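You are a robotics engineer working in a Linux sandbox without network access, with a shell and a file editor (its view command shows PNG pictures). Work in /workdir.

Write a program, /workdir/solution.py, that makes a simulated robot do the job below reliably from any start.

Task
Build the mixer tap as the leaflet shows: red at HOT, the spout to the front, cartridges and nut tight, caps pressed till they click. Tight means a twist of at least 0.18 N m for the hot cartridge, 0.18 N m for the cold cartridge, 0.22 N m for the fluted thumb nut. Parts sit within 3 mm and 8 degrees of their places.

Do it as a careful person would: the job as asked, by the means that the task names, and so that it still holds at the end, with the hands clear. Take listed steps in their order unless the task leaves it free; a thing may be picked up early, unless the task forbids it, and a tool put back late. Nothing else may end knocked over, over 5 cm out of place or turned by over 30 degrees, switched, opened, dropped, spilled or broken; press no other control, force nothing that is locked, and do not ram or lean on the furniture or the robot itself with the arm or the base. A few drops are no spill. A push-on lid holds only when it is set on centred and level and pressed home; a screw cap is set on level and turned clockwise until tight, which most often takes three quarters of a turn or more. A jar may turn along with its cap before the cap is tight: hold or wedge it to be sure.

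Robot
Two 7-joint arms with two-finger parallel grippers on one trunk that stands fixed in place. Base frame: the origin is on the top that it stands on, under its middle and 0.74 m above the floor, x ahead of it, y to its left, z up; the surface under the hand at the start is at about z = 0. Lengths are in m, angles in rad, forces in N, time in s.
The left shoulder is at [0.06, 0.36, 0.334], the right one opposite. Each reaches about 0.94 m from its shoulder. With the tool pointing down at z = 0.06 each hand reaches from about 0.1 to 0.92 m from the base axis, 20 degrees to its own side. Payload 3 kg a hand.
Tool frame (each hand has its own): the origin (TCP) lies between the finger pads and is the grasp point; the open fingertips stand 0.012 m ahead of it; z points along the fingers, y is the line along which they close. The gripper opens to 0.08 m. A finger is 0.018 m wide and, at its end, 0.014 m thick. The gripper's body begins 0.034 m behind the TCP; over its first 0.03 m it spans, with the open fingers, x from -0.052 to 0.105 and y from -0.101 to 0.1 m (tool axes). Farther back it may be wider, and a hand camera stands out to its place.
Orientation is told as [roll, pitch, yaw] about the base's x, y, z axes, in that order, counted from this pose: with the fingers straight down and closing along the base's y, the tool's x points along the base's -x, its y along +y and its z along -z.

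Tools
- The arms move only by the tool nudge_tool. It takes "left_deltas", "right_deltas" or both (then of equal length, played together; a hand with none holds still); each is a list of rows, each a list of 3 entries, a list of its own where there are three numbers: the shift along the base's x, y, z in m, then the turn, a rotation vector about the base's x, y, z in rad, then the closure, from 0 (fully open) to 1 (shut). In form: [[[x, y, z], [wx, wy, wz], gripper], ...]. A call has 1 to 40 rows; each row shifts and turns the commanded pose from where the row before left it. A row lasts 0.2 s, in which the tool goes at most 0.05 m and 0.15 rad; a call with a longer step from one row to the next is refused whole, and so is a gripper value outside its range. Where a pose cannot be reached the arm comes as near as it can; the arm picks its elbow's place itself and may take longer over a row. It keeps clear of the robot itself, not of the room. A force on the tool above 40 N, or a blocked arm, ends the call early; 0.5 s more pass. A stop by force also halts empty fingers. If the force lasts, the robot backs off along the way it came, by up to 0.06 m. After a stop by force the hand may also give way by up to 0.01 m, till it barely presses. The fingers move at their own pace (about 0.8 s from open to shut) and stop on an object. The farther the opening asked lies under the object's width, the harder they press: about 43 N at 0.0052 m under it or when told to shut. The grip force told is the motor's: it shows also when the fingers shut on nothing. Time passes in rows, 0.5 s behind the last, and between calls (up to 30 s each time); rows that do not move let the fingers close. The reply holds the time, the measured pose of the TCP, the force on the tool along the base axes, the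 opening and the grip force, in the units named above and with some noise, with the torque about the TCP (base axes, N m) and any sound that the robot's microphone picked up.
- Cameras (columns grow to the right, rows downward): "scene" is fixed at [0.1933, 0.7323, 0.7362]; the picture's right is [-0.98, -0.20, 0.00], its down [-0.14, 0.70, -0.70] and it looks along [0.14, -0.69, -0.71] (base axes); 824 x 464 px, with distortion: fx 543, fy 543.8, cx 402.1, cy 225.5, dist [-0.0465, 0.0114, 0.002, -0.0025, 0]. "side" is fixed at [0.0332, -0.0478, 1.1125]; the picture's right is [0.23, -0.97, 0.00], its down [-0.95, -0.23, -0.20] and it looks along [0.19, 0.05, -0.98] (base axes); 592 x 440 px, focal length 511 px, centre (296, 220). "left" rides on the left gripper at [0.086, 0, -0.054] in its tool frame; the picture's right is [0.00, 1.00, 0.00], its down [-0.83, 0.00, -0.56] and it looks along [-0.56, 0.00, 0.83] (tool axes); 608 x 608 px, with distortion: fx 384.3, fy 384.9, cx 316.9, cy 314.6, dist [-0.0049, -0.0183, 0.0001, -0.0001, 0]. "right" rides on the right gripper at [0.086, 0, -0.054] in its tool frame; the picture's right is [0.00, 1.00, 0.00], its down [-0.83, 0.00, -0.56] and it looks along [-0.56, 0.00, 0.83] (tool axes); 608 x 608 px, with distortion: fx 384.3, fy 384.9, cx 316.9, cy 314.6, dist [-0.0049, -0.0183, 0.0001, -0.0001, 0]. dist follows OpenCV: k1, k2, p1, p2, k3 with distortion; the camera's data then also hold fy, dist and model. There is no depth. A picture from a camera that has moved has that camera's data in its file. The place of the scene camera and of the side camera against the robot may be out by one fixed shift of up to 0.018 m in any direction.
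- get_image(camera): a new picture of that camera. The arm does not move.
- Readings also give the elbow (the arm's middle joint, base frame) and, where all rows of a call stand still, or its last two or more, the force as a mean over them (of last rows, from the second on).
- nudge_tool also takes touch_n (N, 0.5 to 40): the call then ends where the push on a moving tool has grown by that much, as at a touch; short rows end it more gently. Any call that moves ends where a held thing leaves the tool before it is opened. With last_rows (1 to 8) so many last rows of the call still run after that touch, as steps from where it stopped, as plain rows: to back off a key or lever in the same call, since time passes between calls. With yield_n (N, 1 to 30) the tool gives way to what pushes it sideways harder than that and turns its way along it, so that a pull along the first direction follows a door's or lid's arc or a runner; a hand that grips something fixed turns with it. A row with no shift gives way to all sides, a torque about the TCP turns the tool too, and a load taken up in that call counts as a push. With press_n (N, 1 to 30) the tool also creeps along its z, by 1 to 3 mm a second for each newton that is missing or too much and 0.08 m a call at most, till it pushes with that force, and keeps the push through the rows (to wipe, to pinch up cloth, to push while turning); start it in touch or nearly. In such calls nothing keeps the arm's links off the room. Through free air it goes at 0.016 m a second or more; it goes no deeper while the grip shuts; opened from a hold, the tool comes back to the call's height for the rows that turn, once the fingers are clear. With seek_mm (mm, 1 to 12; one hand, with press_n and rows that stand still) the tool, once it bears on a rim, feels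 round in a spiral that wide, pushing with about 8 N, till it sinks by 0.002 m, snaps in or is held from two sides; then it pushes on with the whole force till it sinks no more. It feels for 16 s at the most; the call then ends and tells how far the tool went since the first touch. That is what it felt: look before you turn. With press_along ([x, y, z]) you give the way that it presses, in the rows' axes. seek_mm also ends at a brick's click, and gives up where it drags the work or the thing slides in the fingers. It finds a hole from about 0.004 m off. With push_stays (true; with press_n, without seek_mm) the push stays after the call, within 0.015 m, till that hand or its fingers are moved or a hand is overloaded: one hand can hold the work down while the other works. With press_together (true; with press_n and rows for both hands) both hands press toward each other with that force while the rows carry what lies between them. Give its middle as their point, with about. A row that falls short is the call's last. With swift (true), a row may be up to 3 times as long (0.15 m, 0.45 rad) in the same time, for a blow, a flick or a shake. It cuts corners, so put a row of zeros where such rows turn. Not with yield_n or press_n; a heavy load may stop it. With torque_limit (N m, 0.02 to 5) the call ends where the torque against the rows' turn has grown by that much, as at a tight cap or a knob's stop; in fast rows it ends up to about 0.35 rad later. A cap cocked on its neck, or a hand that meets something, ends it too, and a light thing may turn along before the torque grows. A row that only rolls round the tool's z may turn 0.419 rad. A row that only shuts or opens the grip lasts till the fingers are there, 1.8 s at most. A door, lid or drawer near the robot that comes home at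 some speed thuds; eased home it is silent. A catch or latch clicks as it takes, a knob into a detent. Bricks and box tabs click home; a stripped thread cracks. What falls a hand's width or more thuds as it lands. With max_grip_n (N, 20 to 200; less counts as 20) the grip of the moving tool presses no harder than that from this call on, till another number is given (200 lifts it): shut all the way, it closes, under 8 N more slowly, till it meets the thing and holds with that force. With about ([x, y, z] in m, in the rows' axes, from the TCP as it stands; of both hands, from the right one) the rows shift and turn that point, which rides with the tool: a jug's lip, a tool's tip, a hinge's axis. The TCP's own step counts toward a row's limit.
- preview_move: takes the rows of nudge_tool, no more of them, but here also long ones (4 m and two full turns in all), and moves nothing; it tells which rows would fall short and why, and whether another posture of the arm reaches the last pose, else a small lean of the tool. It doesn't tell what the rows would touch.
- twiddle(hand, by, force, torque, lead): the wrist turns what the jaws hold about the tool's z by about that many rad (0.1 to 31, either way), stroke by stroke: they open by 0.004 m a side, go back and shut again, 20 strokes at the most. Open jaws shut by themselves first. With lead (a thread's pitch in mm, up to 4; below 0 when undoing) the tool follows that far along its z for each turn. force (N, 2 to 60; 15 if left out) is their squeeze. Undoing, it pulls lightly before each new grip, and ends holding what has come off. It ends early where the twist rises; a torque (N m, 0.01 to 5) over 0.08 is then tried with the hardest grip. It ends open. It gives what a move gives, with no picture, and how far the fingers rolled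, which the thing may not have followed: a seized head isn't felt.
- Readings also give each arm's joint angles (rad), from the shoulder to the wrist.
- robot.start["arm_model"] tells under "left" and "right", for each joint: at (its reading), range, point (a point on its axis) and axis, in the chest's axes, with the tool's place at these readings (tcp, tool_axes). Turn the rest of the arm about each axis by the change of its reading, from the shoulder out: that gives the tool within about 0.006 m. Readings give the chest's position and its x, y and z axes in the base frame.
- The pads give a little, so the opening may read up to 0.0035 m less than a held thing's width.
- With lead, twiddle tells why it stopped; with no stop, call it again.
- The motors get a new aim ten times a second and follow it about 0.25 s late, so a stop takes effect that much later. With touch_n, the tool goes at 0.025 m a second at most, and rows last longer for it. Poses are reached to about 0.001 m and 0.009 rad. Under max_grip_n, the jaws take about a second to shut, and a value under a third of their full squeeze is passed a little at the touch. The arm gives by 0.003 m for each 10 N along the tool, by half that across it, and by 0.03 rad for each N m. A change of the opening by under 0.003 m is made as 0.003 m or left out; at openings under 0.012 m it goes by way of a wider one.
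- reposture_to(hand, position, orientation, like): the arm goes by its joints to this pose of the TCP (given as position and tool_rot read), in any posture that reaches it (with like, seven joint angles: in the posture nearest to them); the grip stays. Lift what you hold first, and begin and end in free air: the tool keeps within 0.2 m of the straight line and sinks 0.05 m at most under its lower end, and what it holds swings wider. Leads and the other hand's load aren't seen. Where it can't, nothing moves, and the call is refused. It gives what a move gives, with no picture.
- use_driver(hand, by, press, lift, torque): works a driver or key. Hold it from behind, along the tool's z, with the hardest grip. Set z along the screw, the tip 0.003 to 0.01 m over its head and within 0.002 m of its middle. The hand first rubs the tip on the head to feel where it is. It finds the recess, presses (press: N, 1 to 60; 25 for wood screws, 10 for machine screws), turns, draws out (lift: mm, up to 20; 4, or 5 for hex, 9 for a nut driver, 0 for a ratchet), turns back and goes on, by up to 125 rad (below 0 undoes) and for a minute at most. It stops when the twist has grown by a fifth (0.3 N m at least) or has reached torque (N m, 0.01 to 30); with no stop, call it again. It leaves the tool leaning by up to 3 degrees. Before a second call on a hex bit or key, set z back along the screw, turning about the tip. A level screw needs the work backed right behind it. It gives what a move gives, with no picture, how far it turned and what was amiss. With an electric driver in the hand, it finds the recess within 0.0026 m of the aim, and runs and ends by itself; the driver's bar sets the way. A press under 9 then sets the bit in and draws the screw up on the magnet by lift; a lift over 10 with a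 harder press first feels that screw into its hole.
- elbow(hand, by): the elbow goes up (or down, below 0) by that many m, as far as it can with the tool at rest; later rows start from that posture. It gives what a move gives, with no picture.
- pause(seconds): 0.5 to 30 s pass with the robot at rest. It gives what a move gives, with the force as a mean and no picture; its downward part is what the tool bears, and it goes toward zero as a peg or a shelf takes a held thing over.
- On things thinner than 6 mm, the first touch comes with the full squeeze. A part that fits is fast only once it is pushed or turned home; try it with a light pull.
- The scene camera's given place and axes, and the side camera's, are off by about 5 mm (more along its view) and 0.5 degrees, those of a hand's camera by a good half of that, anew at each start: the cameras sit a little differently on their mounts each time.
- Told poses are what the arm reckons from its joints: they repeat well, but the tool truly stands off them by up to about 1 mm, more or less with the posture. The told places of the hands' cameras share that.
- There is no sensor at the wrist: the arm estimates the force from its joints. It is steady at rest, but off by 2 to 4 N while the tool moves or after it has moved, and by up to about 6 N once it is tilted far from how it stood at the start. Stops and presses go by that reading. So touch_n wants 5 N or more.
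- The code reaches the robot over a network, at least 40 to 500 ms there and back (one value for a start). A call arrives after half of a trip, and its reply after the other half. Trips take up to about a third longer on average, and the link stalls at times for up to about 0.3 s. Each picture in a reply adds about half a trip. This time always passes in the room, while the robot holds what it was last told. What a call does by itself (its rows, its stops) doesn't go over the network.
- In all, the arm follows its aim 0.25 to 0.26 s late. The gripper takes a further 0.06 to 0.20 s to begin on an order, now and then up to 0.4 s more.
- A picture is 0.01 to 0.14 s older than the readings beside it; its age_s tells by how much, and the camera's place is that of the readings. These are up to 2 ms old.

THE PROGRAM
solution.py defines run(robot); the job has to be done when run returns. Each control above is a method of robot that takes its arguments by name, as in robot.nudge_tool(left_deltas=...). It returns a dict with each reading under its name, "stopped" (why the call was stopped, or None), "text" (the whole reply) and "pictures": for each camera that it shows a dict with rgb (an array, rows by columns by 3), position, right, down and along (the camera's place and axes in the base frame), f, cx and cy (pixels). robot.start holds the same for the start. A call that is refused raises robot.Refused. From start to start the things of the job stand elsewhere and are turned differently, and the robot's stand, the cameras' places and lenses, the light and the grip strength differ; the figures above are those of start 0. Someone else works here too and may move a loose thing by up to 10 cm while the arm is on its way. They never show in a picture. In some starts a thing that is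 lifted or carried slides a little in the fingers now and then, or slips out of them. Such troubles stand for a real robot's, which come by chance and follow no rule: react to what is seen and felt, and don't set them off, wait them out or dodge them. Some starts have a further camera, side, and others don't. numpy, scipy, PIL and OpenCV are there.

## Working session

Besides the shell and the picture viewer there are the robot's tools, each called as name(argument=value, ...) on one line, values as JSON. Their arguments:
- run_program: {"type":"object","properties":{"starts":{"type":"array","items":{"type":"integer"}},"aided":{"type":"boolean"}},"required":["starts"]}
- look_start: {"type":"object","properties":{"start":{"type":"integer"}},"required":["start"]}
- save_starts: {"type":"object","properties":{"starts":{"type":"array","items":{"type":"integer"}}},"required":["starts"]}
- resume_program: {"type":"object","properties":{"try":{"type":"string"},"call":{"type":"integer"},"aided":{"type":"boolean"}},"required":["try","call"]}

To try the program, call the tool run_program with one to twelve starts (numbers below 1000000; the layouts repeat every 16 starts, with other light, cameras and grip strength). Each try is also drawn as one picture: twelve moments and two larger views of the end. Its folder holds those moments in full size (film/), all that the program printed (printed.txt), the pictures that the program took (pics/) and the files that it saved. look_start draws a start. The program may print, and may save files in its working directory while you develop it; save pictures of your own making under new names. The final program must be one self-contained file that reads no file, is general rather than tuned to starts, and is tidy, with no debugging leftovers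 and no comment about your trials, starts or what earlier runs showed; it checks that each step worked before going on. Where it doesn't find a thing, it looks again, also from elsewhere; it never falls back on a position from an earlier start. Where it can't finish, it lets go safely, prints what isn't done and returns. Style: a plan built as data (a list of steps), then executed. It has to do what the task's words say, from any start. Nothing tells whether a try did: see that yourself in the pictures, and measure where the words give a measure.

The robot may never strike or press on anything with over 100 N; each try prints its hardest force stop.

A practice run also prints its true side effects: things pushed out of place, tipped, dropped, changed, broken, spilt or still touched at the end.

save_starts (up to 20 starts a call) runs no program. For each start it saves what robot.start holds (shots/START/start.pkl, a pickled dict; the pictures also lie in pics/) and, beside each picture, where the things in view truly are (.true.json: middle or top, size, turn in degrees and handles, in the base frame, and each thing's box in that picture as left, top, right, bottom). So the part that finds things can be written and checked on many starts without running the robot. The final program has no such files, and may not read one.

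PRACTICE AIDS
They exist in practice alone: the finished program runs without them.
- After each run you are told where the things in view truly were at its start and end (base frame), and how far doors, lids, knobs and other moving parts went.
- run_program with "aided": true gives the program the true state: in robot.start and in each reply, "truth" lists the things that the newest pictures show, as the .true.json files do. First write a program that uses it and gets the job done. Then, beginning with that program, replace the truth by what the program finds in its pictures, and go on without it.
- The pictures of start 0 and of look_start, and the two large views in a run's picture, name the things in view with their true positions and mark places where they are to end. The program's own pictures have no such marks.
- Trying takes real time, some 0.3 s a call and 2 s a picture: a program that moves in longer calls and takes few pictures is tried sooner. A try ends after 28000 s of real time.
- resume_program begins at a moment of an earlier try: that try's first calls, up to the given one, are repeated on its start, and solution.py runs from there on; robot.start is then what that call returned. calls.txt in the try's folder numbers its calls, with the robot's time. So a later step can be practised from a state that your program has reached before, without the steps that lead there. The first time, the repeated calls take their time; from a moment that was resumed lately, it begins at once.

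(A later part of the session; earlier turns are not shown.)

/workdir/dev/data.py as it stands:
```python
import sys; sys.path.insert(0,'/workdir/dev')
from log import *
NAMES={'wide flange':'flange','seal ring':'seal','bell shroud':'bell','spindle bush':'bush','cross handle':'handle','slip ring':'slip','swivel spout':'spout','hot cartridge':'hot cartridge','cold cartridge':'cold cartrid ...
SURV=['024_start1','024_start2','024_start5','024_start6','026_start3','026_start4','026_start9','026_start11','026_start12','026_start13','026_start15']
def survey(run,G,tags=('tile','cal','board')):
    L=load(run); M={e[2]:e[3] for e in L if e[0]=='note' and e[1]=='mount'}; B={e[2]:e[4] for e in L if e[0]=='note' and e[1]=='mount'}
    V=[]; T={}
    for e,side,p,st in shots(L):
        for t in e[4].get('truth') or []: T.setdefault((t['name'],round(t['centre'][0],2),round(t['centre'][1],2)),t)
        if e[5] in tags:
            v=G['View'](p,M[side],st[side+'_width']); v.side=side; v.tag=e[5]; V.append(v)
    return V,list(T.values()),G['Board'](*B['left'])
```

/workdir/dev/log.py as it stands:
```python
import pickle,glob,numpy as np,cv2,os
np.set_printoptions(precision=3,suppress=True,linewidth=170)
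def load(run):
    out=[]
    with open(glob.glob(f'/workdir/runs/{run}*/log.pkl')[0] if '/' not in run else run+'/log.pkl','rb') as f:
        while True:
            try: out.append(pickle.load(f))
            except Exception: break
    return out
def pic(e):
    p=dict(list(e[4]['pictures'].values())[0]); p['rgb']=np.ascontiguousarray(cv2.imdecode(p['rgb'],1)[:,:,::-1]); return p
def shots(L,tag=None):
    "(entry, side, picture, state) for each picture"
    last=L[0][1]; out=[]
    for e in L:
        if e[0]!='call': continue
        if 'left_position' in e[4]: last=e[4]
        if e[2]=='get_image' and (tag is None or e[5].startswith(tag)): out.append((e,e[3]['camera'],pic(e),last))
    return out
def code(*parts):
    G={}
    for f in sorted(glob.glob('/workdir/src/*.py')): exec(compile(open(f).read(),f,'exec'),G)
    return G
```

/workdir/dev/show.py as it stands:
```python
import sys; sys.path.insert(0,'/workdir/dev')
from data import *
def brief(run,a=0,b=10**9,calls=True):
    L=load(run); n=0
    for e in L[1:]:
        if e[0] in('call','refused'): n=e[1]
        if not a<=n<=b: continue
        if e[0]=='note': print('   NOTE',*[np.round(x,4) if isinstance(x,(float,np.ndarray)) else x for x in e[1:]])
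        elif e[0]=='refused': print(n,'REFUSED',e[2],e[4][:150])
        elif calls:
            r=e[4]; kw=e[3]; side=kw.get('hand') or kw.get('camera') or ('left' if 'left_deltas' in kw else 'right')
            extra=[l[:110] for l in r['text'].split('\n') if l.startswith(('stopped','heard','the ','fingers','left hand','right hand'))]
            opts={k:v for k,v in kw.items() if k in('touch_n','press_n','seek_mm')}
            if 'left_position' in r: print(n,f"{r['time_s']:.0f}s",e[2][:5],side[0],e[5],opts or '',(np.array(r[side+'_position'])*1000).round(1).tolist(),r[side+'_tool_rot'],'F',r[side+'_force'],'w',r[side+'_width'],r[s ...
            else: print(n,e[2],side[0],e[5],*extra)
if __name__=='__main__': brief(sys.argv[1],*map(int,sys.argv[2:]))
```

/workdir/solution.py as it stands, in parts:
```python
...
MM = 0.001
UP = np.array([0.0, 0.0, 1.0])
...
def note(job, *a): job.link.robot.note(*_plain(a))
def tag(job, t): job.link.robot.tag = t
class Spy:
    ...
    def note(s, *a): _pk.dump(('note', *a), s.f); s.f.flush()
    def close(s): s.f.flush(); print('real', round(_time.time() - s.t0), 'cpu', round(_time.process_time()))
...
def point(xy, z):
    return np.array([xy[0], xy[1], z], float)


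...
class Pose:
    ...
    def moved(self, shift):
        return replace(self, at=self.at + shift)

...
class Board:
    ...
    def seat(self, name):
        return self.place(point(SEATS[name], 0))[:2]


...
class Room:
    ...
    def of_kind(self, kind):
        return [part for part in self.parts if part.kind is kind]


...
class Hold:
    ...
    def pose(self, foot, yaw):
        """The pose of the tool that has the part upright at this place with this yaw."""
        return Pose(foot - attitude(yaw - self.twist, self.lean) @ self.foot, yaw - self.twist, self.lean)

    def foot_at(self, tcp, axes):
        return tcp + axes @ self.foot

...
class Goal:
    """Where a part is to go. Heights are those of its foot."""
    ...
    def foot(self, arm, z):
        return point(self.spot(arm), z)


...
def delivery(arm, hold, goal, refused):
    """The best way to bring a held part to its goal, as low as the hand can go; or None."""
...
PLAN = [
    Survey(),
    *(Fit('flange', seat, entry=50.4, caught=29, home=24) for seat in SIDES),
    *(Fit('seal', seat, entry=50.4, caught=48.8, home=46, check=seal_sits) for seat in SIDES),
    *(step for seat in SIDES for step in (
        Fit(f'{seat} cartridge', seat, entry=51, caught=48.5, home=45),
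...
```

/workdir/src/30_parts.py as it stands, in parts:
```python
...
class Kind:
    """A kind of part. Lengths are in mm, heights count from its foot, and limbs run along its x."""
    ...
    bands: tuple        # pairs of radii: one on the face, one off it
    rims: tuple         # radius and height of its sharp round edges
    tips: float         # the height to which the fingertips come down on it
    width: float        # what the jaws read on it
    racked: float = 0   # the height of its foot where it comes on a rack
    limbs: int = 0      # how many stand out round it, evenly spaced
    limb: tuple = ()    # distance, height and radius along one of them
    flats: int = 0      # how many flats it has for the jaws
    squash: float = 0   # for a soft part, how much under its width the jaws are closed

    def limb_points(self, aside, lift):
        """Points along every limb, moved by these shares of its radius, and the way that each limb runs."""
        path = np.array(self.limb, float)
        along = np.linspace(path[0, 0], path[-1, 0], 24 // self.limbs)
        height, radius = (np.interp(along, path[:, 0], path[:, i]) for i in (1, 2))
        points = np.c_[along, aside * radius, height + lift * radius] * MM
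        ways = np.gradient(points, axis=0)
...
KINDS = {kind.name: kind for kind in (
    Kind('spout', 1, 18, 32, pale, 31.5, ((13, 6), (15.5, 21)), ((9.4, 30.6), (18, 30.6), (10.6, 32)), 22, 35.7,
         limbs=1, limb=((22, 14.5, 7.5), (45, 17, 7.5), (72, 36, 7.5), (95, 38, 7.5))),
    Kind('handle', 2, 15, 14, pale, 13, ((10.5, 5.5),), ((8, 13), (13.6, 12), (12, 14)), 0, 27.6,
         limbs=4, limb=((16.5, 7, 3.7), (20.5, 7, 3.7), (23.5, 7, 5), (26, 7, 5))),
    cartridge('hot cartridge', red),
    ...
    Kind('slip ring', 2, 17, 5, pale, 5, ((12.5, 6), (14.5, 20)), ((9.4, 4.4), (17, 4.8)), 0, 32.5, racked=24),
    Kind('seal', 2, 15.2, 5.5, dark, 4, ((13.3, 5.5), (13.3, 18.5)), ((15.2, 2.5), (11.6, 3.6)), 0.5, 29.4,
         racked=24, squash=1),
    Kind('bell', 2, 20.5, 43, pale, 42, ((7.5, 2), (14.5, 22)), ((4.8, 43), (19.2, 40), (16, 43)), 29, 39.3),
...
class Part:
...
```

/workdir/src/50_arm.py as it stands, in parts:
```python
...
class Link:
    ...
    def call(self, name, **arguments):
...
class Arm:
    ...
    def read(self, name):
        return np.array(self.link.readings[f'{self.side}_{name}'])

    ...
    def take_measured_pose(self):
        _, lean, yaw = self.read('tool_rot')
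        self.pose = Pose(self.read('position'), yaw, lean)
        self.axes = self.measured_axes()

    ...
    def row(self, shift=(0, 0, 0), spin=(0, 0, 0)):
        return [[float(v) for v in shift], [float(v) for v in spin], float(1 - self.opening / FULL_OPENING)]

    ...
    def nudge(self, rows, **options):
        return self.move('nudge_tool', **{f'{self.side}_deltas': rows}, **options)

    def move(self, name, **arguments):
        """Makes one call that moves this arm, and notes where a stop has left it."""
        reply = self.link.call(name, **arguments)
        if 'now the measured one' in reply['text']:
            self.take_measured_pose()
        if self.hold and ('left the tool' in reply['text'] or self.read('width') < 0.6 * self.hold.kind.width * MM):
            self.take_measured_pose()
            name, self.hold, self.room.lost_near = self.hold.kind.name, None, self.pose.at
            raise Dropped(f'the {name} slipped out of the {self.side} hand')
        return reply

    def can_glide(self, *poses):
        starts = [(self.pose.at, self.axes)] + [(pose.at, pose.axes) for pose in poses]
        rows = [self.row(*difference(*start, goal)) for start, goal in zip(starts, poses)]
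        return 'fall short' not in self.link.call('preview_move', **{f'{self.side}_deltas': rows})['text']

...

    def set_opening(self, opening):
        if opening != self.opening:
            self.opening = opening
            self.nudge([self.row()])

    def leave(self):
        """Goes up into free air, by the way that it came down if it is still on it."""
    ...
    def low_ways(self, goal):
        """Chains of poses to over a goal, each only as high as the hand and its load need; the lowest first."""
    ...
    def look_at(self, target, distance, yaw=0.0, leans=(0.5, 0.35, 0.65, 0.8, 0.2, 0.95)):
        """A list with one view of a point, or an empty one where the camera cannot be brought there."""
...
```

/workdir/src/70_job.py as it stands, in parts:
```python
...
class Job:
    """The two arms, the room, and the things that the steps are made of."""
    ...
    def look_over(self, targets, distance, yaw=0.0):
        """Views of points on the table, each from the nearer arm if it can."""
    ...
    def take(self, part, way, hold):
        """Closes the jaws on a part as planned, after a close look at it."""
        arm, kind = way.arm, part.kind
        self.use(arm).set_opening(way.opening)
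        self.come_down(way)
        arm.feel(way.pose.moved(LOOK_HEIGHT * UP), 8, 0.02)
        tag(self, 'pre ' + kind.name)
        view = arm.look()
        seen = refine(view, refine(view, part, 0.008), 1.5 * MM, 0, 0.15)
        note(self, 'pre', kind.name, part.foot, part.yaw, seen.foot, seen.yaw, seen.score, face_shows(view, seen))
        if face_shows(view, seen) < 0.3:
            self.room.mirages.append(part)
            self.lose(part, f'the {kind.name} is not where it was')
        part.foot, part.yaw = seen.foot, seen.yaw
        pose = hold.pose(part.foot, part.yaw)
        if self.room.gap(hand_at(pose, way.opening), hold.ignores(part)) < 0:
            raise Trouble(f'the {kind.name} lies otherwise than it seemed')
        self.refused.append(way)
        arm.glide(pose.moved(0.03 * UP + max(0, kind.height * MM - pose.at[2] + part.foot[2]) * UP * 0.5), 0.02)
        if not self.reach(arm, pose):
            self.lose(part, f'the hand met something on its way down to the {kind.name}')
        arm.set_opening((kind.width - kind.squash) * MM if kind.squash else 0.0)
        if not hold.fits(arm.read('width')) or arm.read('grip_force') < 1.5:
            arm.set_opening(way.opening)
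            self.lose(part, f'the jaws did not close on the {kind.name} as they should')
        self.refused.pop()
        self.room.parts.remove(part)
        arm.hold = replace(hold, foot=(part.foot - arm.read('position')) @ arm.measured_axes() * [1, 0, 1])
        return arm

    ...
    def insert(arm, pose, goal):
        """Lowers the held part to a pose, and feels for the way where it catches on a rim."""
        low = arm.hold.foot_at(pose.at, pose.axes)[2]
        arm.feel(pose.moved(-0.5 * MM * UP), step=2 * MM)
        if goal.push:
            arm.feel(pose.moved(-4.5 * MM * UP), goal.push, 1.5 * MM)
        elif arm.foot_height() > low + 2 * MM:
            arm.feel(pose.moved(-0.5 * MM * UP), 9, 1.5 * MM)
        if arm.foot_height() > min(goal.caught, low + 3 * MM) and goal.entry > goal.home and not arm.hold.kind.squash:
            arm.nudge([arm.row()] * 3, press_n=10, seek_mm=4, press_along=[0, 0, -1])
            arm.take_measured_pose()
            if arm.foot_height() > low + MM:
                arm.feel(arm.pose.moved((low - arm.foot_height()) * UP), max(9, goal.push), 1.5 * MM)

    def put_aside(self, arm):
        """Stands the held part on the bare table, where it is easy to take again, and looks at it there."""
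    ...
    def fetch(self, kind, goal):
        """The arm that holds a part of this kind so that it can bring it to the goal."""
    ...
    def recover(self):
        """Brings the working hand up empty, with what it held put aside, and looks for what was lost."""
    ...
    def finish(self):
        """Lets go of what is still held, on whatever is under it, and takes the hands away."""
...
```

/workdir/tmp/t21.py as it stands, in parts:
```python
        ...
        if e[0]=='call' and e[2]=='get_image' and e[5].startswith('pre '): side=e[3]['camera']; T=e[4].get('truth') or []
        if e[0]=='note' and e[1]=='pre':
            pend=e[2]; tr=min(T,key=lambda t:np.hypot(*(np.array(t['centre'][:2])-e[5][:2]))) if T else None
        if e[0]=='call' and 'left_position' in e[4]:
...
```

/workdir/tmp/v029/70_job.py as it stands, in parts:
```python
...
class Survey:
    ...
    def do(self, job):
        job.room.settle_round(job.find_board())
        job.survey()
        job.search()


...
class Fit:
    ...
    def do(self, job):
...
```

```bash
cd /workdir && sed -i "s/if e\[0\]=='note' and e\[1\]=='pre':/if e[0]=='note' and e[1]=='pre' and isinstance(e[5],np.ndarray):/; s/e\[5\]\[:2\]/np.ravel(e[5])[:2]/" tmp/t21.py && python tmp/t21.py 029 030; python - <<'E'
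import sys; sys.path.insert(0,'dev')
from log import *
for run,ns in (('030_start11',(320,321)),('030_start14',(123,))):
    for e in load(run):
        if e[0]=='call' and e[1] in ns: print(e[4]['stopped']); print(list(e[3].values())[0][:1],len(list(e[3].values())[0]))
E
python dev/show.py 030_start9 272 282 | cut -c1-200; python dev/show.py 030_start10 304 314 | cut -c1-200; python dev/show.py 030_start12 318 328 | cut -c1-200
```

```text
/029_start0 297 pre handle grip handle reposture_to dt 5.0 [0.1239, 0.1374, 0.0205] [0.2896, 0.0621, 0.1702] stopped (left hand): []
/029_start2 104 pre flange grip flange reposture_to dt 5.0 [0.1198, -0.0411, 0.0135] [0.1897, -0.04, 0.162] stopped (right hand) ['heard: thud']
/029_start2 137 pre seal pre seal nudge_tool dt 0.0 [0.3593, -0.3183, 0.0386] [0.3593, -0.3183, 0.0386] stopped in row 1 (ri []
/029_start2 296 pre bell grip bell reposture_to dt 5.8 [0.5139, 0.0216, 0.0411] [0.4285, -0.0555, 0.1699] stopped (right hand) ['heard: thud, thud']
/029_start7 121 pre seal grip seal nudge_tool dt 1.0 [0.3334, -0.295, 0.0364] [0.3334, -0.295, 0.0514] stopped in row 1 (le []
/029_start9 55 pre flange grip flange nudge_tool dt 2.2 [0.38, 0.2991, 0.0132] [0.3802, 0.2994, 0.069] stopped in row 3 (ri []
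030_start12 54 pre flange carry flange nudge_tool dt 4.4 [0.4007, 0.0256, 0.0135] [0.4413, 0.215, 0.0711] stopped in row 15 (r []
030_start13 87 pre seal carry seal nudge_tool dt 2.4 [0.2481, -0.3496, 0.0388] [0.257, -0.2769, 0.04] stopped in row 7 (ri []
030_start14 87 pre seal pre seal nudge_tool dt 0.0 [0.2547, -0.2947, 0.0387] [0.2547, -0.2947, 0.0387] stopped in row 1 (ri []
/030_start2 73 pre flange carry flange nudge_tool dt 6.9 [0.0433, -0.1545, 0.016] [0.3727, -0.1106, 0.0718] stopped in row 27 (l []
/030_start5 86 pre seal pre seal nudge_tool dt 0.0 [0.1777, 0.5129, 0.0393] [0.1777, 0.5129, 0.0393] stopped in row 1 (le []
/030_start9 185 pre bell carry bell nudge_tool dt 2.7 [0.4931, 0.2019, 0.0405] [0.4496, 0.1831, 0.0795] stopped in row 6 (ri []
seal 0°:29.7/5 2°:29.6/4 13°:29.1/2 15°:28.8/2 16°:28.3/30 16°:28.9/2 44°:28.8/2 44°:29.0/3 44°:27.9/34 44°:28.9/3 44°:28.9/2 45°:28.9/2 45°:28.8/2 45°:28.1/0 45°:28.2/23 45°:28.9/3 45°:28.5/1 46°:28.8/2 46°:28.1/26 46°:28.9/3 54°:28.3/0 54°:28.3/0 59°:29.4/9 59°:29.7/4 59°:29.1/15 60°:29.8/4 60°:29.8/4 60°:29.8/4 61°:29.4/5 61°:29.4/5 61°:29.5/7 62°:29.7/4 74°:28.8/3 77°:29.1/3 89°:29.4/4 89°:29.8/3 90°:29.7/5
slip ring 0°:32.9/25 1°:32.9/32 14°:32.0/27 14°:31.8/43 14°:32.1/24 15°:32.1/26 15°:32.1/29 15°:32.0/30 16°:31.9/31 29°:32.8/25 29°:32.9/26 30°:33.0/24 30°:33.0/25 31°:32.8/40 31°:33.0/25 47°:32.4/27 75°:31.9/40 76°:32.1/28 76°:31.8/43 84°:32.4/43 88°:33.0/27 89°:33.0/27 89°:33.0/30 90°:33.0/24
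flange 7°:50.5/28 8°:50.4/39 9°:50.2/27 10°:50.2/40 11°:50.2/25 14°:49.7/31 16°:49.6/36 16°:49.7/28 16°:49.7/28 16°:49.6/36 17°:49.9/31 22°:50.4/25 26°:50.8/25 29°:51.2/30 30°:51.0/25 30°:51.1/27 31°:51.2/24 33°:51.0/43 33°:51.2/24 33°:51.0/43 33°:51.1/25 36°:50.1/43 36°:50.4/43 37°:50.6/27 41°:50.1/40 45°:49.7/25 49°:50.1/23 51°:0.0/22 51°:50.2/28 59°:51.1/31 61°:51.2/30 61°:51.1/26 66°:50.7/24 66°:50.8/25 66°:50.8/25 67°:50.6/31 70°:49.9/36 70°:50.2/36 70°:50.2/36 73°:49.6/36 73°:50.0/25
bell 1°:40.0/40 3°:40.2/28 3°:40.0/27 4°:40.1/31 4°:39.9/43 4°:40.0/30 12°:39.1/36 14°:39.2/25 15°:39.1/36 17°:39.0/24 25°:40.1/25 28°:40.1/24 33°:39.9/43 33°:39.9/42 34°:40.2/24 37°:39.9/25 39°:39.8/27 40°:39.4/25 44°:39.3/25 45°:38.9/31 48°:39.2/28 48°:39.2/28 48°:39.2/28 58°:40.0/30 59°:40.1/25 64°:39.9/43 65°:40.1/24 66°:39.8/27 75°:39.0/39 77°:39.0/27 87°:40.0/25
bush 5°:14.4/24 8°:14.3/24 11°:14.0/40 16°:14.0/28 16°:14.1/43 16°:14.1/43 19°:14.1/27 25°:14.4/31 38°:14.2/32 38°:14.1/27 42°:14.2/31 43°:14.3/25 44°:14.3/25 45°:14.0/27 46°:14.3/25 46°:14.3/25 47°:14.0/40 54°:14.3/25 59°:14.1/43 59°:14.3/24 61°:14.3/28 64°:14.4/30 66°:14.4/24 74°:13.8/43 76°:14.3/28 77°:14.0/27 88°:14.3/25
nut 5°:32.6/25 6°:32.1/42 8°:32.9/31 20°:32.4/41 21°:33.0/25 45°:32.6/30 46°:32.4/27 46°:32.7/28 50°:32.4/24 56°:33.3/25 73°:33.0/27
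red cap 10°:20.8/27 18°:20.9/26 27°:21.3/24 57°:20.9/41 57°:21.3/25 58°:21.1/28 62°:21.0/42 64°:21.1/31 68°:21.0/24 68°:21.1/30 82°:21.1/27 83°:21.1/25
stopped in row 4 (right hand): the force on the tool passed its limit at 40 N (the readings are from after the stop); the commanded pose is now the measured one
[[[0.0, 0.0, -0.0006999999999999999], [0.0, 0.0, 0.0], 0.8375]] 20
stopped in row 1 (right hand): the force on the tool passed its limit at 40 N (the readings are from after the stop); the commanded pose is now the measured one
[[[0.000229147207184921, -0.00041649523701997593, 0.0020000000000000018], [0.001996997833334576, 0.002002997831331575, -0.0029979980000004675], 0.8375]] 1
stopped in row 7 (right hand): the force on the tool passed its limit at 40 N (the readings are from after the stop); the commanded pose is now the measured one
[[[0.0, 0.0, -0.0017857142857142852], [0.0, 0.0, 0.0], 1.0]] 7
272 get_image l done handle
273 698s nudge l done handle  [369.4, 147.9, 154.5] [0.0, -0.002, -0.787] F [0.1, -0.6, -0.5] w 0.0384 0.0
274 699s nudge l done handle  [368.9, 147.9, 160.4] [0.0, -0.002, -0.787] F [0.7, -0.7, -1.2] w 0.0384 0.1
   NOTE done handle [0.369 0.148 0.085] 0.0
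   NOTE step press the part on the hot seat home
275 701s nudge l done handle  [369.0, 147.8, 160.3] [0.0, -0.002, -0.787] F [0.7, -0.8, -1.2] w 0.0134 0.1
276 703s repos l done handle  [369.8, 148.7, 160.3] [0.001, -0.002, 0.003] F [-0.1, -0.5, 0.2] w 0.0134 0.0
277 preview_move l done handle
278 705s nudge l press handle  [369.3, 148.4, 123.6] [0.002, -0.002, 0.0] F [0.1, -0.7, 2.0] w 0.0134 0.0
279 708s nudge l press handle {'touch_n': 6} [369.5, 148.1, 103.9] [0.002, -0.002, 0.0] F [0.8, -0.2, 2.7] w 0.0134 0.0
280 710s nudge l press handle {'touch_n': 27} [369.2, 147.9, 104.7] [-0.002, -0.004, 0.0] F [0.8, -1.1, 1.5] w 0.0134 0.1 stopped in row 4 (left hand): the force on the tool passed its limit at 40 N (
   NOTE press handle 0.0787 [] 27
281 711s nudge l press handle  [369.5, 148.0, 105.2] [0.001, -0.002, 0.0] F [0.7, -1.7, 0.0] w 0.0134 0.1
282 716s nudge l press handle {'touch_n': 36} [369.6, 147.8, 103.5] [0.001, -0.002, 0.0] F [-0.7, -0.7, 0.9] w 0.0134 0.1 stopped in row 21 (left hand): the force on the tool changed by as much as was
   NOTE press handle 0.0775 [] 36
304 get_image l done handle
305 773s nudge l done handle  [369.2, -107.1, 154.1] [0.0, 0.003, 2.37] F [1.2, -1.4, 0.4] w 0.0381 0.1
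306 774s nudge l done handle  [369.1, -108.0, 159.9] [0.0, 0.002, 2.37] F [0.5, -1.8, 0.4] w 0.0381 0.1
   NOTE done handle [ 0.369 -0.107  0.085] 0.0108
   NOTE step press the part on the cold seat home
307 775s nudge l done handle  [369.2, -107.7, 159.7] [0.0, 0.002, 2.37] F [0.6, -1.8, 0.2] w 0.0131 0.1
308 781s repos l done handle  [369.1, -107.5, 159.7] [0.003, -0.004, 0.007] F [1.1, -1.5, 1.4] w 0.0131 0.1
309 preview_move l done handle
310 783s nudge l press handle  [369.6, -107.3, 124.0] [0.001, -0.004, 0.007] F [-1.8, -2.5, 1.1] w 0.0131 0.1
311 786s nudge l press handle {'touch_n': 6} [369.7, -107.4, 103.6] [0.003, -0.004, 0.007] F [-0.3, -1.5, 1.5] w 0.0131 0.0
312 787s nudge l press handle {'touch_n': 27} [369.5, -107.7, 103.3] [0.002, -0.003, 0.005] F [1.1, -0.6, 1.2] w 0.0131 0.0 stopped in row 3 (left hand): the force on the tool passed its limit at 40 N
   NOTE press handle 0.0773 [] 27
313 788s nudge l press handle  [369.5, -107.3, 105.5] [0.002, -0.003, 0.007] F [1.0, -0.5, -1.4] w 0.0131 0.1
314 789s nudge l press handle  [369.6, -107.1, 158.2] [0.004, -0.003, 0.007] F [0.0, -1.9, 0.7] w 0.0131 0.0
318 764s nudge l done handle  [369.3, 193.4, 152.7] [-0.002, -0.002, -0.785] F [-2.2, 0.8, -1.1] w 0.038 0.0
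319 765s nudge l done handle  [369.3, 193.1, 160.2] [-0.002, -0.002, -0.785] F [-1.3, 0.3, -0.5] w 0.038 0.0
   NOTE done handle [0.37  0.192 0.085] 1.5708
   NOTE step press the part on the cold seat home
320 766s nudge l done handle  [369.4, 193.0, 160.2] [-0.002, -0.002, -0.785] F [-1.2, 0.3, -0.4] w 0.013 0.0
321 769s repos l done handle  [370.5, 191.8, 159.7] [-0.002, 0.0, 0.787] F [0.1, 1.3, -0.1] w 0.013 0.0
322 preview_move l done handle
323 770s nudge l press handle  [370.1, 191.9, 123.4] [-0.002, 0.0, 0.786] F [0.9, 0.0, 1.3] w 0.013 0.1
324 773s nudge l press handle {'touch_n': 6} [370.4, 191.5, 112.2] [-0.002, 0.0, 0.786] F [0.7, 0.0, 1.9] w 0.013 0.1 stopped in row 9 (left hand): the force on the tool changed by as much as was aske
325 779s nudge l press handle {'touch_n': 27} [369.9, 191.5, 104.1] [0.003, 0.002, 0.785] F [0.1, 0.7, 0.0] w 0.013 0.1 stopped in row 28 (left hand): the force on the tool changed by as much as was a
   NOTE press handle 0.0781 [] 27
326 780s nudge l press handle  [370.2, 191.3, 103.6] [-0.002, 0.0, 0.785] F [-0.3, -0.6, 4.0] w 0.013 0.0 stopped in row 1 (left hand): the force on the tool passed its limit at 40 N (the readings are
327 782s nudge l press handle  [369.5, 191.2, 158.9] [-0.002, 0.0, 0.785] F [-0.9, 0.5, 0.7] w 0.013 0.1
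328 782s nudge l press handle  [369.7, 192.4, 159.5] [-0.002, 0.0, 0.785] F [-0.6, -0.2, 0.8] w 0.013 0.1
   NOTE step set the red cap on the hot seat
   NOTE plan red cap left {'at': array([0.309, 0.554, 0.015]), 'yaw': np.float64(-5.497787143782138), 'lean': 0.2} 0.042 0.0497 False
```

```bash
cd /workdir && cat > tmp/t22.py <<'E'
import sys; sys.path.insert(0,'/workdir/dev')
from log import *
for d in sorted(sum([glob.glob(f'/workdir/runs/{a}_*') for a in sys.argv[1:]],[])):
    try: L=load(d)
    except Exception: continue
    out=[]
    for e in L[1:]:
        if e[0]=='call' and 'seal' in str(e[5]) and 'left_position' in e[4]:
            r=e[4]; kw=e[3]; side=kw.get('hand') or ('left' if 'left_deltas' in kw else 'right')
            rows=kw.get(side+'_deltas'); cmd=(1-rows[-1][2])*80 if rows else -1
            if r[side+'_width']<0.033: out.append(f"{r[side+'_width']*1e3:.1f}/{r[side+'_grip_force']:.0f}{'L' if 'left the tool' in r['text'] else ''}")
            elif out and out[-1]!='|': out.append('|')
    if out: print(d.split('/')[-1],*out)
E
python tmp/t22.py 027 028 029 030 | cut -c1-220; grep -l "seal" runs/0[01]*/solution.py runs/02[0-6]*/solution.py | head -20; grep -rn -i "seal" dev/st0.py dev/man*.py dev/probe_job.py | head
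```

```text
028_start0 29.4/6 29.4/6 29.4/5 29.4/5 29.4/6 29.4/5 29.4/6 | 28.8/2 28.8/1 28.8/2 28.8/2 28.8/2 28.8/2 27.9/40 |
028_start3 28.9/2 28.9/2 28.9/2 28.9/2 28.9/3 28.9/3 28.9/2 | 28.4/25 28.1/24L 28.1/25 28.1/24 28.1/25 28.1/25 28.1/25 |
028_start4 28.8/2 28.8/2 28.8/2 28.8/2 28.8/3 28.8/2 28.8/2 | 28.8/2 28.8/2 28.8/2 28.8/2 28.8/2 28.8/2 28.8/2 |
029_start0 29.4/5 29.4/6 29.4/5 29.4/6 29.4/5 29.4/5 29.4/5 | 29.4/9 29.4/9 29.4/8 29.4/9 29.4/9 29.4/9 29.4/9 |
029_start1 28.8/2 28.8/3 28.8/3 28.8/2 28.8/2 28.8/2 28.8/2 | 29.8/4 29.8/4 29.8/5 29.8/5 29.8/4 29.8/5 29.8/5 |
029_start2 27.9/34L 27.9/34 27.9/33 27.9/34 27.9/34 27.9/34 27.9/34 | 28.8/3 28.8/3 28.8/3 28.8/4 28.8/3 28.8/3 28.8/3 |
029_start5 28.9/3 28.9/3 28.9/2 28.9/3 28.9/3 28.9/2 28.9/3 | 28.9/3 28.9/3 28.9/3 28.9/3 28.9/2 28.9/3 28.9/3 |
029_start6 29.7/4 29.7/3 29.7/4 29.7/4 29.7/4 29.7/3 29.7/4 | 29.7/5 29.7/5 29.7/6 29.7/5 29.7/5 29.7/5 29.7/5 |
029_start7 29.5/7 29.5/7 29.5/7 29.5/7 29.5/6 29.5/7 29.5/6 | 28.3/30 28.3/30L 28.3/30 28.3/30 28.3/29 28.3/29 28.3/29 |
029_start8 29.6/4 29.6/5 29.6/5 29.6/4 29.6/4 29.6/4 29.6/5 | 28.9/3 28.9/2 28.9/2 28.9/3 28.9/3 28.9/3 28.9/2 |
029_start9 29.1/3 29.1/2 29.1/2 28.9/2 28.9/2 28.9/2 28.9/2 | 29.8/4 29.8/4 29.8/4 29.6/3 29.6/3 29.6/4 29.6/4 |
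030_start0 29.4/5 29.4/5 29.4/5 | 29.1/15 29.4/9 29.4/9 |
030_start10 29.1/2 29.1/2 29.1/2 | 29.4/4 29.4/5 29.4/4 |
030_start11 28.9/2 28.9/2 28.9/1 | 29.7/4 29.7/4 29.7/4 |
030_start12 28.9/2 28.9/3 28.9/2 | 28.9/2 28.9/1 28.9/2 28.9/2 |
030_start13 29.0/3 28.1/0L 28.1/0 | 28.3/0 | 28.3/0 | 28.1/0 | 28.5/1 |
030_start14 28.2/23L 28.2/24 28.2/23 | 28.8/2 28.8/1 28.8/2 28.8/1 |
030_start15 28.8/2 28.8/2 28.8/3 | 28.8/2 28.8/2 28.8/2 28.8/2 |
030_start5 28.1/26L 28.1/26 28.1/26 | 29.7/5 29.7/4 29.7/4 |
030_start9 29.8/3 29.8/2 29.8/2 | 29.8/4 29.8/3 29.8/3 |
runs/006_start0/solution.py
runs/009_start0/solution.py
runs/010_start0/solution.py
runs/011_start0/solution.py
runs/012_start0/solution.py
runs/013_start0/solution.py
runs/014_start0/solution.py
runs/015_start0/solution.py
runs/016_start0/solution.py
runs/017_start0/solution.py
runs/018_start0/solution.py
runs/019_start0/solution.py
runs/020_start0/solution.py
runs/021_start0/solution.py
runs/022_start0/solution.py
runs/023_start0/solution.py
dev/man2.py:11:MOD=dict(flange=[(15.6,9.7),(24.6,9.2)],seal=[(15.2,26.5),(11.6,27.6)],cart=[(4,61.4),(12,36.2)],bell=[(4.8,43),(19.2,40),(16,43)],bush=[(4.4,12),(7.5,12)],handle=[(8,13),(13.6,12),(12,14)],cap=[(11,10)],slip=[(9.4,28.4),(17,28.8)],spout=[(9.4,30.6),(18,30.6),(10.6,32)],nut=[(17,9.5),(14,14)])
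```

```bash
cd /workdir && ls runs | tr '\n' ' '; grep -il seal runs/0[012]*/printed.txt | head; cat dev/probe_job.py | head -50; for r in 006 009 010 011; do echo == $r; grep -n -i -B1 -A6 "seal" runs/${r}_start0/solution.py | tail -30 | cut -c1-200; done
```

```text
002_start0 003_start0 004_start0 005_start0 006_start0 007_start0 008_start0 009_start0 010_start0 011_start0 012_start0 013_start0 014_start0 015_start0 016_start0 017_start0 018_start0 019_start0 020_start0 021_start0 022_start0 023_start0 024_start1 024_start2 024_start5 024_start6 025_start12 025_start5 026_start0 026_start11 026_start12 026_start13 026_start15 026_start3 026_start4 026_start9 027_start0 027_start3 027_start4 028_start0 028_start3 028_start4 029_start0 029_start1 029_start2 029_start5 029_start6 029_start7 029_start8 029_start9 030_start0 030_start10 030_start11 030_start12 030_start13 030_start14 030_start15 030_start2 030_start5 030_start9 runs/002_start0/printed.txt
runs/005_start0/printed.txt
runs/006_start0/printed.txt
runs/009_start0/printed.txt
runs/010_start0/printed.txt
runs/011_start0/printed.txt
runs/012_start0/printed.txt
runs/013_start0/printed.txt
runs/027_start0/printed.txt
runs/027_start3/printed.txt
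def run(robot):
    robot = Spy(robot); link = Link(robot)
    room = Room(sides=(-0.75, 0.75))
    L, R = arms = [Arm(link, room, s) for s in ('left', 'right')]
    L.other, R.other = R, L
    rng = np.random.default_rng(int(L.pose.at[0] * 1e4))
    room.leaflet_foot = 0.5
    for arm in arms:
        arm.other.rest(); sg = np.sign(arm.chain.shoulder[1]); n = 0
        while n < 60:
            xy = np.array([rng.uniform(0.03, 0.33), sg * rng.uniform(-0.33, 0.55)])
            if xy[0] > 0.25 and rng.random() < 0.5: continue
            yaw = arm.bearing_to(xy) + rng.normal() * 1.0; lean = rng.choice([0, 0, 0.2, 0.35, 0.5, 0.65, 0.8, 0.95])
            pose = Pose(point(xy, 0.16), yaw, lean); q, st = arm.posture(pose)
            if q is None: continue
            g = arm.gaps(q)
            if g[0] < 0.02 or g[1] < -0.005: continue
            post_ = arm.checked([pose])
            if not post_:
                hub = Pose(point(arm.chain.shoulder[:2] + 0.42 * heading(arm.bearing_to(xy) * 0.6), 0.25), arm.bearing_to(xy) * 0.6)
                try: arm.travel(hub)
                except Trouble as e: continue
                if not arm.checked([pose]): continue
            n += 1; q0 = arm.read('joint angles')
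            try: link.call('reposture_to', hand=arm.side, position=pose.at.tolist(), like=q.tolist(), orientation=[0.0, float(lean), float(wrap(yaw))]); ok = True
            except Trouble: ok = False
            if ok:
                arm.pose, arm.axes = pose, pose.axes
                if link.readings['stopped']: arm.take_measured_pose(); print('STOP', link.readings['stopped'])
                t = link.call('preview_move', **{arm.side + '_deltas': [arm.row((0, 0, -0.005))] * 29})['text']
            else:
                t = link.call('preview_move', **{arm.side + '_deltas': arm.rows_through([pose], 0.04)[:40]})['text']
            robot.note('probe', arm.side, pose.at, yaw, lean, q, q0, ok, t, arm.read('joint angles'), arm.other.read('joint angles'))
    robot.close()
== 006
80-    d.put(h,'flange',H,0.072,0.030,Y); d.leave(h,'flange',0.062)
81:    d.pick(h,'seal',[0.2391,0.346],0.036,-1.08,0.045,0.0285)
82:    d.put(h,'seal',H,0.07,0.052,Y); d.leave(h,'seal',0.04)
83-    d.pick(h,'cart',[0.2642,0.2982],0.040,-1.08,0.045)
84-    d.put(h,'cart',H,0.092,0.06,Y)
85-    d.press(h,6)
== 009
175-    return np.sqrt(np.linalg.norm(g,axis=-1)).mean(-1)
176:MOD=dict(flange=[(15.6,9.7),(24.6,9.2)],seal=[(15.2,26.5),(11.6,27.6)],cart=[(4,61.4),(12,36.2)],bell=[(4.8,43),(19.2,40),(16,43)],bush=[(4.4,12),(7.5,12)],handle=[(8,13),(13.6,12),(12,14)],cap=[(
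177-CORR=dict(left=np.array([-1.244,-1.747,3.551,-2.392,6.157,-3.183])*1e-3,right=np.array([4.606,1.12,-3.514,-2.454,.294,-2.829])*1e-3)
178-def locate(v,kind,c,rng=0.005):
179-    c=np.array(c,float)
180-    for st,n in ((rng/10,10),(0.0001,5)):
181-        g=np.arange(-n,n+1)*st; G=c+np.stack(np.meshgrid(g,g),-1).reshape(-1,2)
182-        S=sum(score(v,G,r*1e-3,z*1e-3) for r,z in MOD[kind]); c=G[S.argmax()]
--
202-    d.rp('left',[0.3,0.68,0.35],0.9)
203:    d.pick(h,'seal',[0.239,0.346],0.035,1.0,0.045,0.0285)
204:    d.put(h,'seal',H,0.068,0.052,0.8); d.leave(h,'seal',0.04)
205-    d.pick(h,'cart',[0.264,0.299],0.040,0.49,0.045)
206-    d.put(h,'cart',H,0.092,0.06,0.8)
207-    d.press(h,6)
208-    r=d.call('twiddle',hand=h,by=6.3,force=20,torque=0.25,lead=1.5); d.sh(h,'twiddle'); print(r['text']); d.tr(h,'cart_tw')
== 010
175-    return np.sqrt(np.linalg.norm(g,axis=-1)).mean(-1)
176:MOD=dict(flange=[(15.6,9.7),(24.6,9.2)],seal=[(15.2,26.5),(11.6,27.6)],cart=[(4,61.4),(12,36.2)],bell=[(4.8,43),(19.2,40),(16,43)],bush=[(4.4,12),(7.5,12)],handle=[(8,13),(13.6,12),(12,14)],cap=[(
177-CORR=dict(left=np.array([-1.244,-1.747,3.551,-2.392,6.157,-3.183])*1e-3,right=np.array([4.606,1.12,-3.514,-2.454,.294,-2.829])*1e-3)
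178-def locate(v,kind,c,rng=0.005):
179-    c=np.array(c,float)
180-    for st,n in ((rng/10,10),(0.0001,5)):
181-        g=np.arange(-n,n+1)*st; G=c+np.stack(np.meshgrid(g,g),-1).reshape(-1,2)
182-        S=sum(score(v,G,r*1e-3,z*1e-3) for r,z in MOD[kind]); c=G[S.argmax()]
--
203-    d.rp(h,[0.36,0.1,0.2],2.0)
204:    d.pick(h,'seal',[0.239,0.346],0.035,3.05,0.045,0.0285)
205:    d.put(h,'seal',H,0.068,0.052,2.3); d.leave(h,'seal',0.04)
206-    d.pick(h,'cart',[0.264,0.299],0.040,3.05,0.045)
207-    d.put(h,'cart',H,0.092,0.06,2.3)
208-    d.press(h,6)
209-    r=d.call('twiddle',hand=h,by=6.3,force=20,torque=0.25,lead=1.5); d.sh(h,'twiddle'); print(r['text']); d.tr(h,'cart_tw')
== 011
175-    return np.sqrt(np.linalg.norm(g,axis=-1)).mean(-1)
176:MOD=dict(flange=[(15.6,9.7),(24.6,9.2)],seal=[(15.2,26.5),(11.6,27.6)],cart=[(4,61.4),(12,36.2)],bell=[(4.8,43),(19.2,40),(16,43)],bush=[(4.4,12),(7.5,12)],handle=[(8,13),(13.6,12),(12,14)],cap=[(
177-CORR=dict(left=np.array([-1.244,-1.747,3.551,-2.392,6.157,-3.183])*1e-3,right=np.array([4.606,1.12,-3.514,-2.454,.294,-2.829])*1e-3)
178-def locate(v,kind,c,rng=0.005):
179-    c=np.array(c,float)
180-    for st,n in ((rng/10,10),(0.0001,5)):
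181-        g=np.arange(-n,n+1)*st; G=c+np.stack(np.meshgrid(g,g),-1).reshape(-1,2)
182-        S=sum(score(v,G,r*1e-3,z*1e-3) for r,z in MOD[kind]); c=G[S.argmax()]
--
203-    d.rp(h,[0.36,0.25,0.18],-0.3,0.5)
204:    d.pick(h,'seal',[0.239,0.346],0.0365,-0.08,0.045,0.0285,pitch=0.55)
205:    d.put(h,'seal',H,0.072,0.052,-0.9); d.leave(h,'seal',0.04)
206-    d.pick(h,'cart',[0.264,0.299],0.041,-0.29,0.045,pitch=0.4)
207-    d.put(h,'cart',H,0.097,0.06,-0.9)
208-    d.leave(h,'cart',0.045)
```

```bash
cd /workdir && python - <<'E'
p='src/50_arm.py'; s=open(p).read()
s=s.replace("""        if self.hold and ('left the tool' in reply['text'] or self.read('width') < 0.6 * self.hold.kind.width * MM):""",
"""        if self.hold and (self.read('grip_force') < 8 or self.read('width') < 0.6 * self.hold.kind.width * MM):""")
s=s.replace("""    def set_opening(self, opening):
        if opening != self.opening:
            self.opening = opening
            self.nudge([self.row()])
""","""    def set_opening(self, opening, grip=200):
        if opening != self.opening:
            self.opening = opening
            self.nudge([self.row()], max_grip_n=grip)
""")
open(p,'w').write(s)
p='src/70_job.py'; s=open(p).read()
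s=s.replace("arm.set_opening((kind.width - kind.squash) * MM if kind.squash else 0.0)","arm.set_opening(0.0, kind.grip)")
s=s.replace("arm.read('grip_force') < 1.5","arm.read('grip_force') < 8")
s=s.replace(" and goal.entry > goal.home and not arm.hold.kind.squash:"," and goal.entry > goal.home:")
open(p,'w').write(s)
p='src/30_parts.py'; s=open(p).read()
s=s.replace("    squash: float = 0   # for a soft part, how much under its width the jaws are closed","    grip: float = 200   # the hardest that it may be gripped, in N")
s=s.replace("0.5, 29.4,\n         racked=24, squash=1)","0.5, 28.6,\n         racked=24, grip=20)")
open(p,'w').write(s)
E
cat > dev/drop_job.py <<'E'
def run(robot):
    robot = Spy(robot); job = Job(robot); Survey().do(job)
    rng = np.random.default_rng(int(job.arms[0].mount[0] * 1e7) % 10000)
    known = {}
    steps = [s for s in PLAN if isinstance(s, Fit)]
    for i in rng.permutation(len(steps)):
        step = steps[i]
        try:
            job.room.lost_near = None
            job.recover()
            kind = KINDS[step.part]; count = kind.limbs or 18
            yaws = job.room.board.yaw + step.yaw + np.arange(count) * 2 * np.pi / count
            goal = Goal(lambda arm: arm.board.seat(step.seat), step.entry * MM, step.caught * MM, step.home * MM, yaws, step.push)
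            if not job.room.of_kind(kind): continue
            arm = job.fetch(kind, goal); hold = arm.hold
            way = delivery(arm, hold, goal, [])
            low = hold.foot_at(way.pose.at, way.pose.axes)[2]
            over = way.pose.moved((goal.entry + 6 * MM - low) * UP)
            poses = next(filter(arm.can_follow, arm.low_ways(over)), None)
            if poses is None or not arm.can_glide(*poses):
                job.put_aside(arm); continue
            starts = [(arm.pose.at, arm.axes)] + [(pose.at, pose.axes) for pose in poses]
            rows = [row for start, pose in zip(starts, poses + [over]) for row in arm.rows(*start, pose, 0.02)]
            k = int(rng.integers(1, len(rows) + 1))
            tag(job, 'carry ' + kind.name)
            opening = float(arm.read('width')) + 0.008
            rows = rows[:k] + [[r[0], r[1], 1 - opening / 0.08] for r in (rows[k:] + [arm.row()] * 3)[:3]]
            arm.hold = None; arm.way = None; arm.opening = opening
            for first in range(0, len(rows), 40): arm.nudge(rows[first:first + 40])
            arm.take_measured_pose(); at = arm.pose.at
            note(job, 'drop', kind.name, at, hold.foot_at(at, arm.axes), k, len(rows), step.seat)
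            arm.leave()
            target = point(at, 0); found = None
            for dist, yaw in ((0.36, 0.6), (0.3, -0.6)):
                for v in job.look_over([target], dist, yaw): pass
            last = job.link.call('get_image', camera=job.arms[0].side)
            names = {'flange': 'flange', 'seal': 'seal', 'bell': 'bell', 'bush': 'bush', 'handle': 'handle', 'slip ring': 'slip', 'spout': 'spout', 'nut': 'nut'}
            key = names.get(kind.name, 'cap' if 'cap' in kind.name else kind.name)
            old = [p.foot[:2] for p in job.room.parts] + [c[:2] for c in known]
            new = [t for t in last['truth'] if key in t['name'] and (key == 'spout' or min([norm(o - t['centre'][:2]) for o in old] + [1]) > 0.006)]
            if new:
                t = min(new, key=lambda t: norm(at[:2] - t['centre'][:2])); known[tuple(t['centre'])] = t
                known = {tuple(k): v for k, v in known.items()}
                note(job, 'fell', kind.name, t)
                print(kind.name, (hold.foot_at(at, arm.axes) * 1e3).round(), '->', t['centre'], t['tilt'])
                c = np.array(t['centre'])
                for dist, yaw, leans in ((0.22, 0, (0.6, 0.45, 0.75, 0.3)), (0.22, 1.4, (0.1, 0.3, 0.5)), (0.22, -1.4, (0.1, 0.3, 0.5))):
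                    tag(job, 'close ' + kind.name)
                    job.arms[0].look_at(c, dist, yaw, leans)
                blob = Kind('blob', 1, 500 * max(t['size']), 1000 * t['foot_top_z'][1], pale, 1, ((1, 1),), (), 0, 0)
                job.room.parts.append(Part(blob, point(c, 0)))
            else:
                print(kind.name, 'not seen')
        except Trouble as e:
            print('trouble', step, e)
    job.finish(); robot.close()
E
sed -i 's/old = \[p.foot\[:2\] for p in job.room.parts\] + \[c\[:2\] for c in known\]/old = [p.foot[:2] for p in job.room.parts]/' dev/drop_job.py
dev/mk.sh && cat dev/drop_job.py >> solution.py && python -m py_compile solution.py
```

```text
1844 solution.py
```

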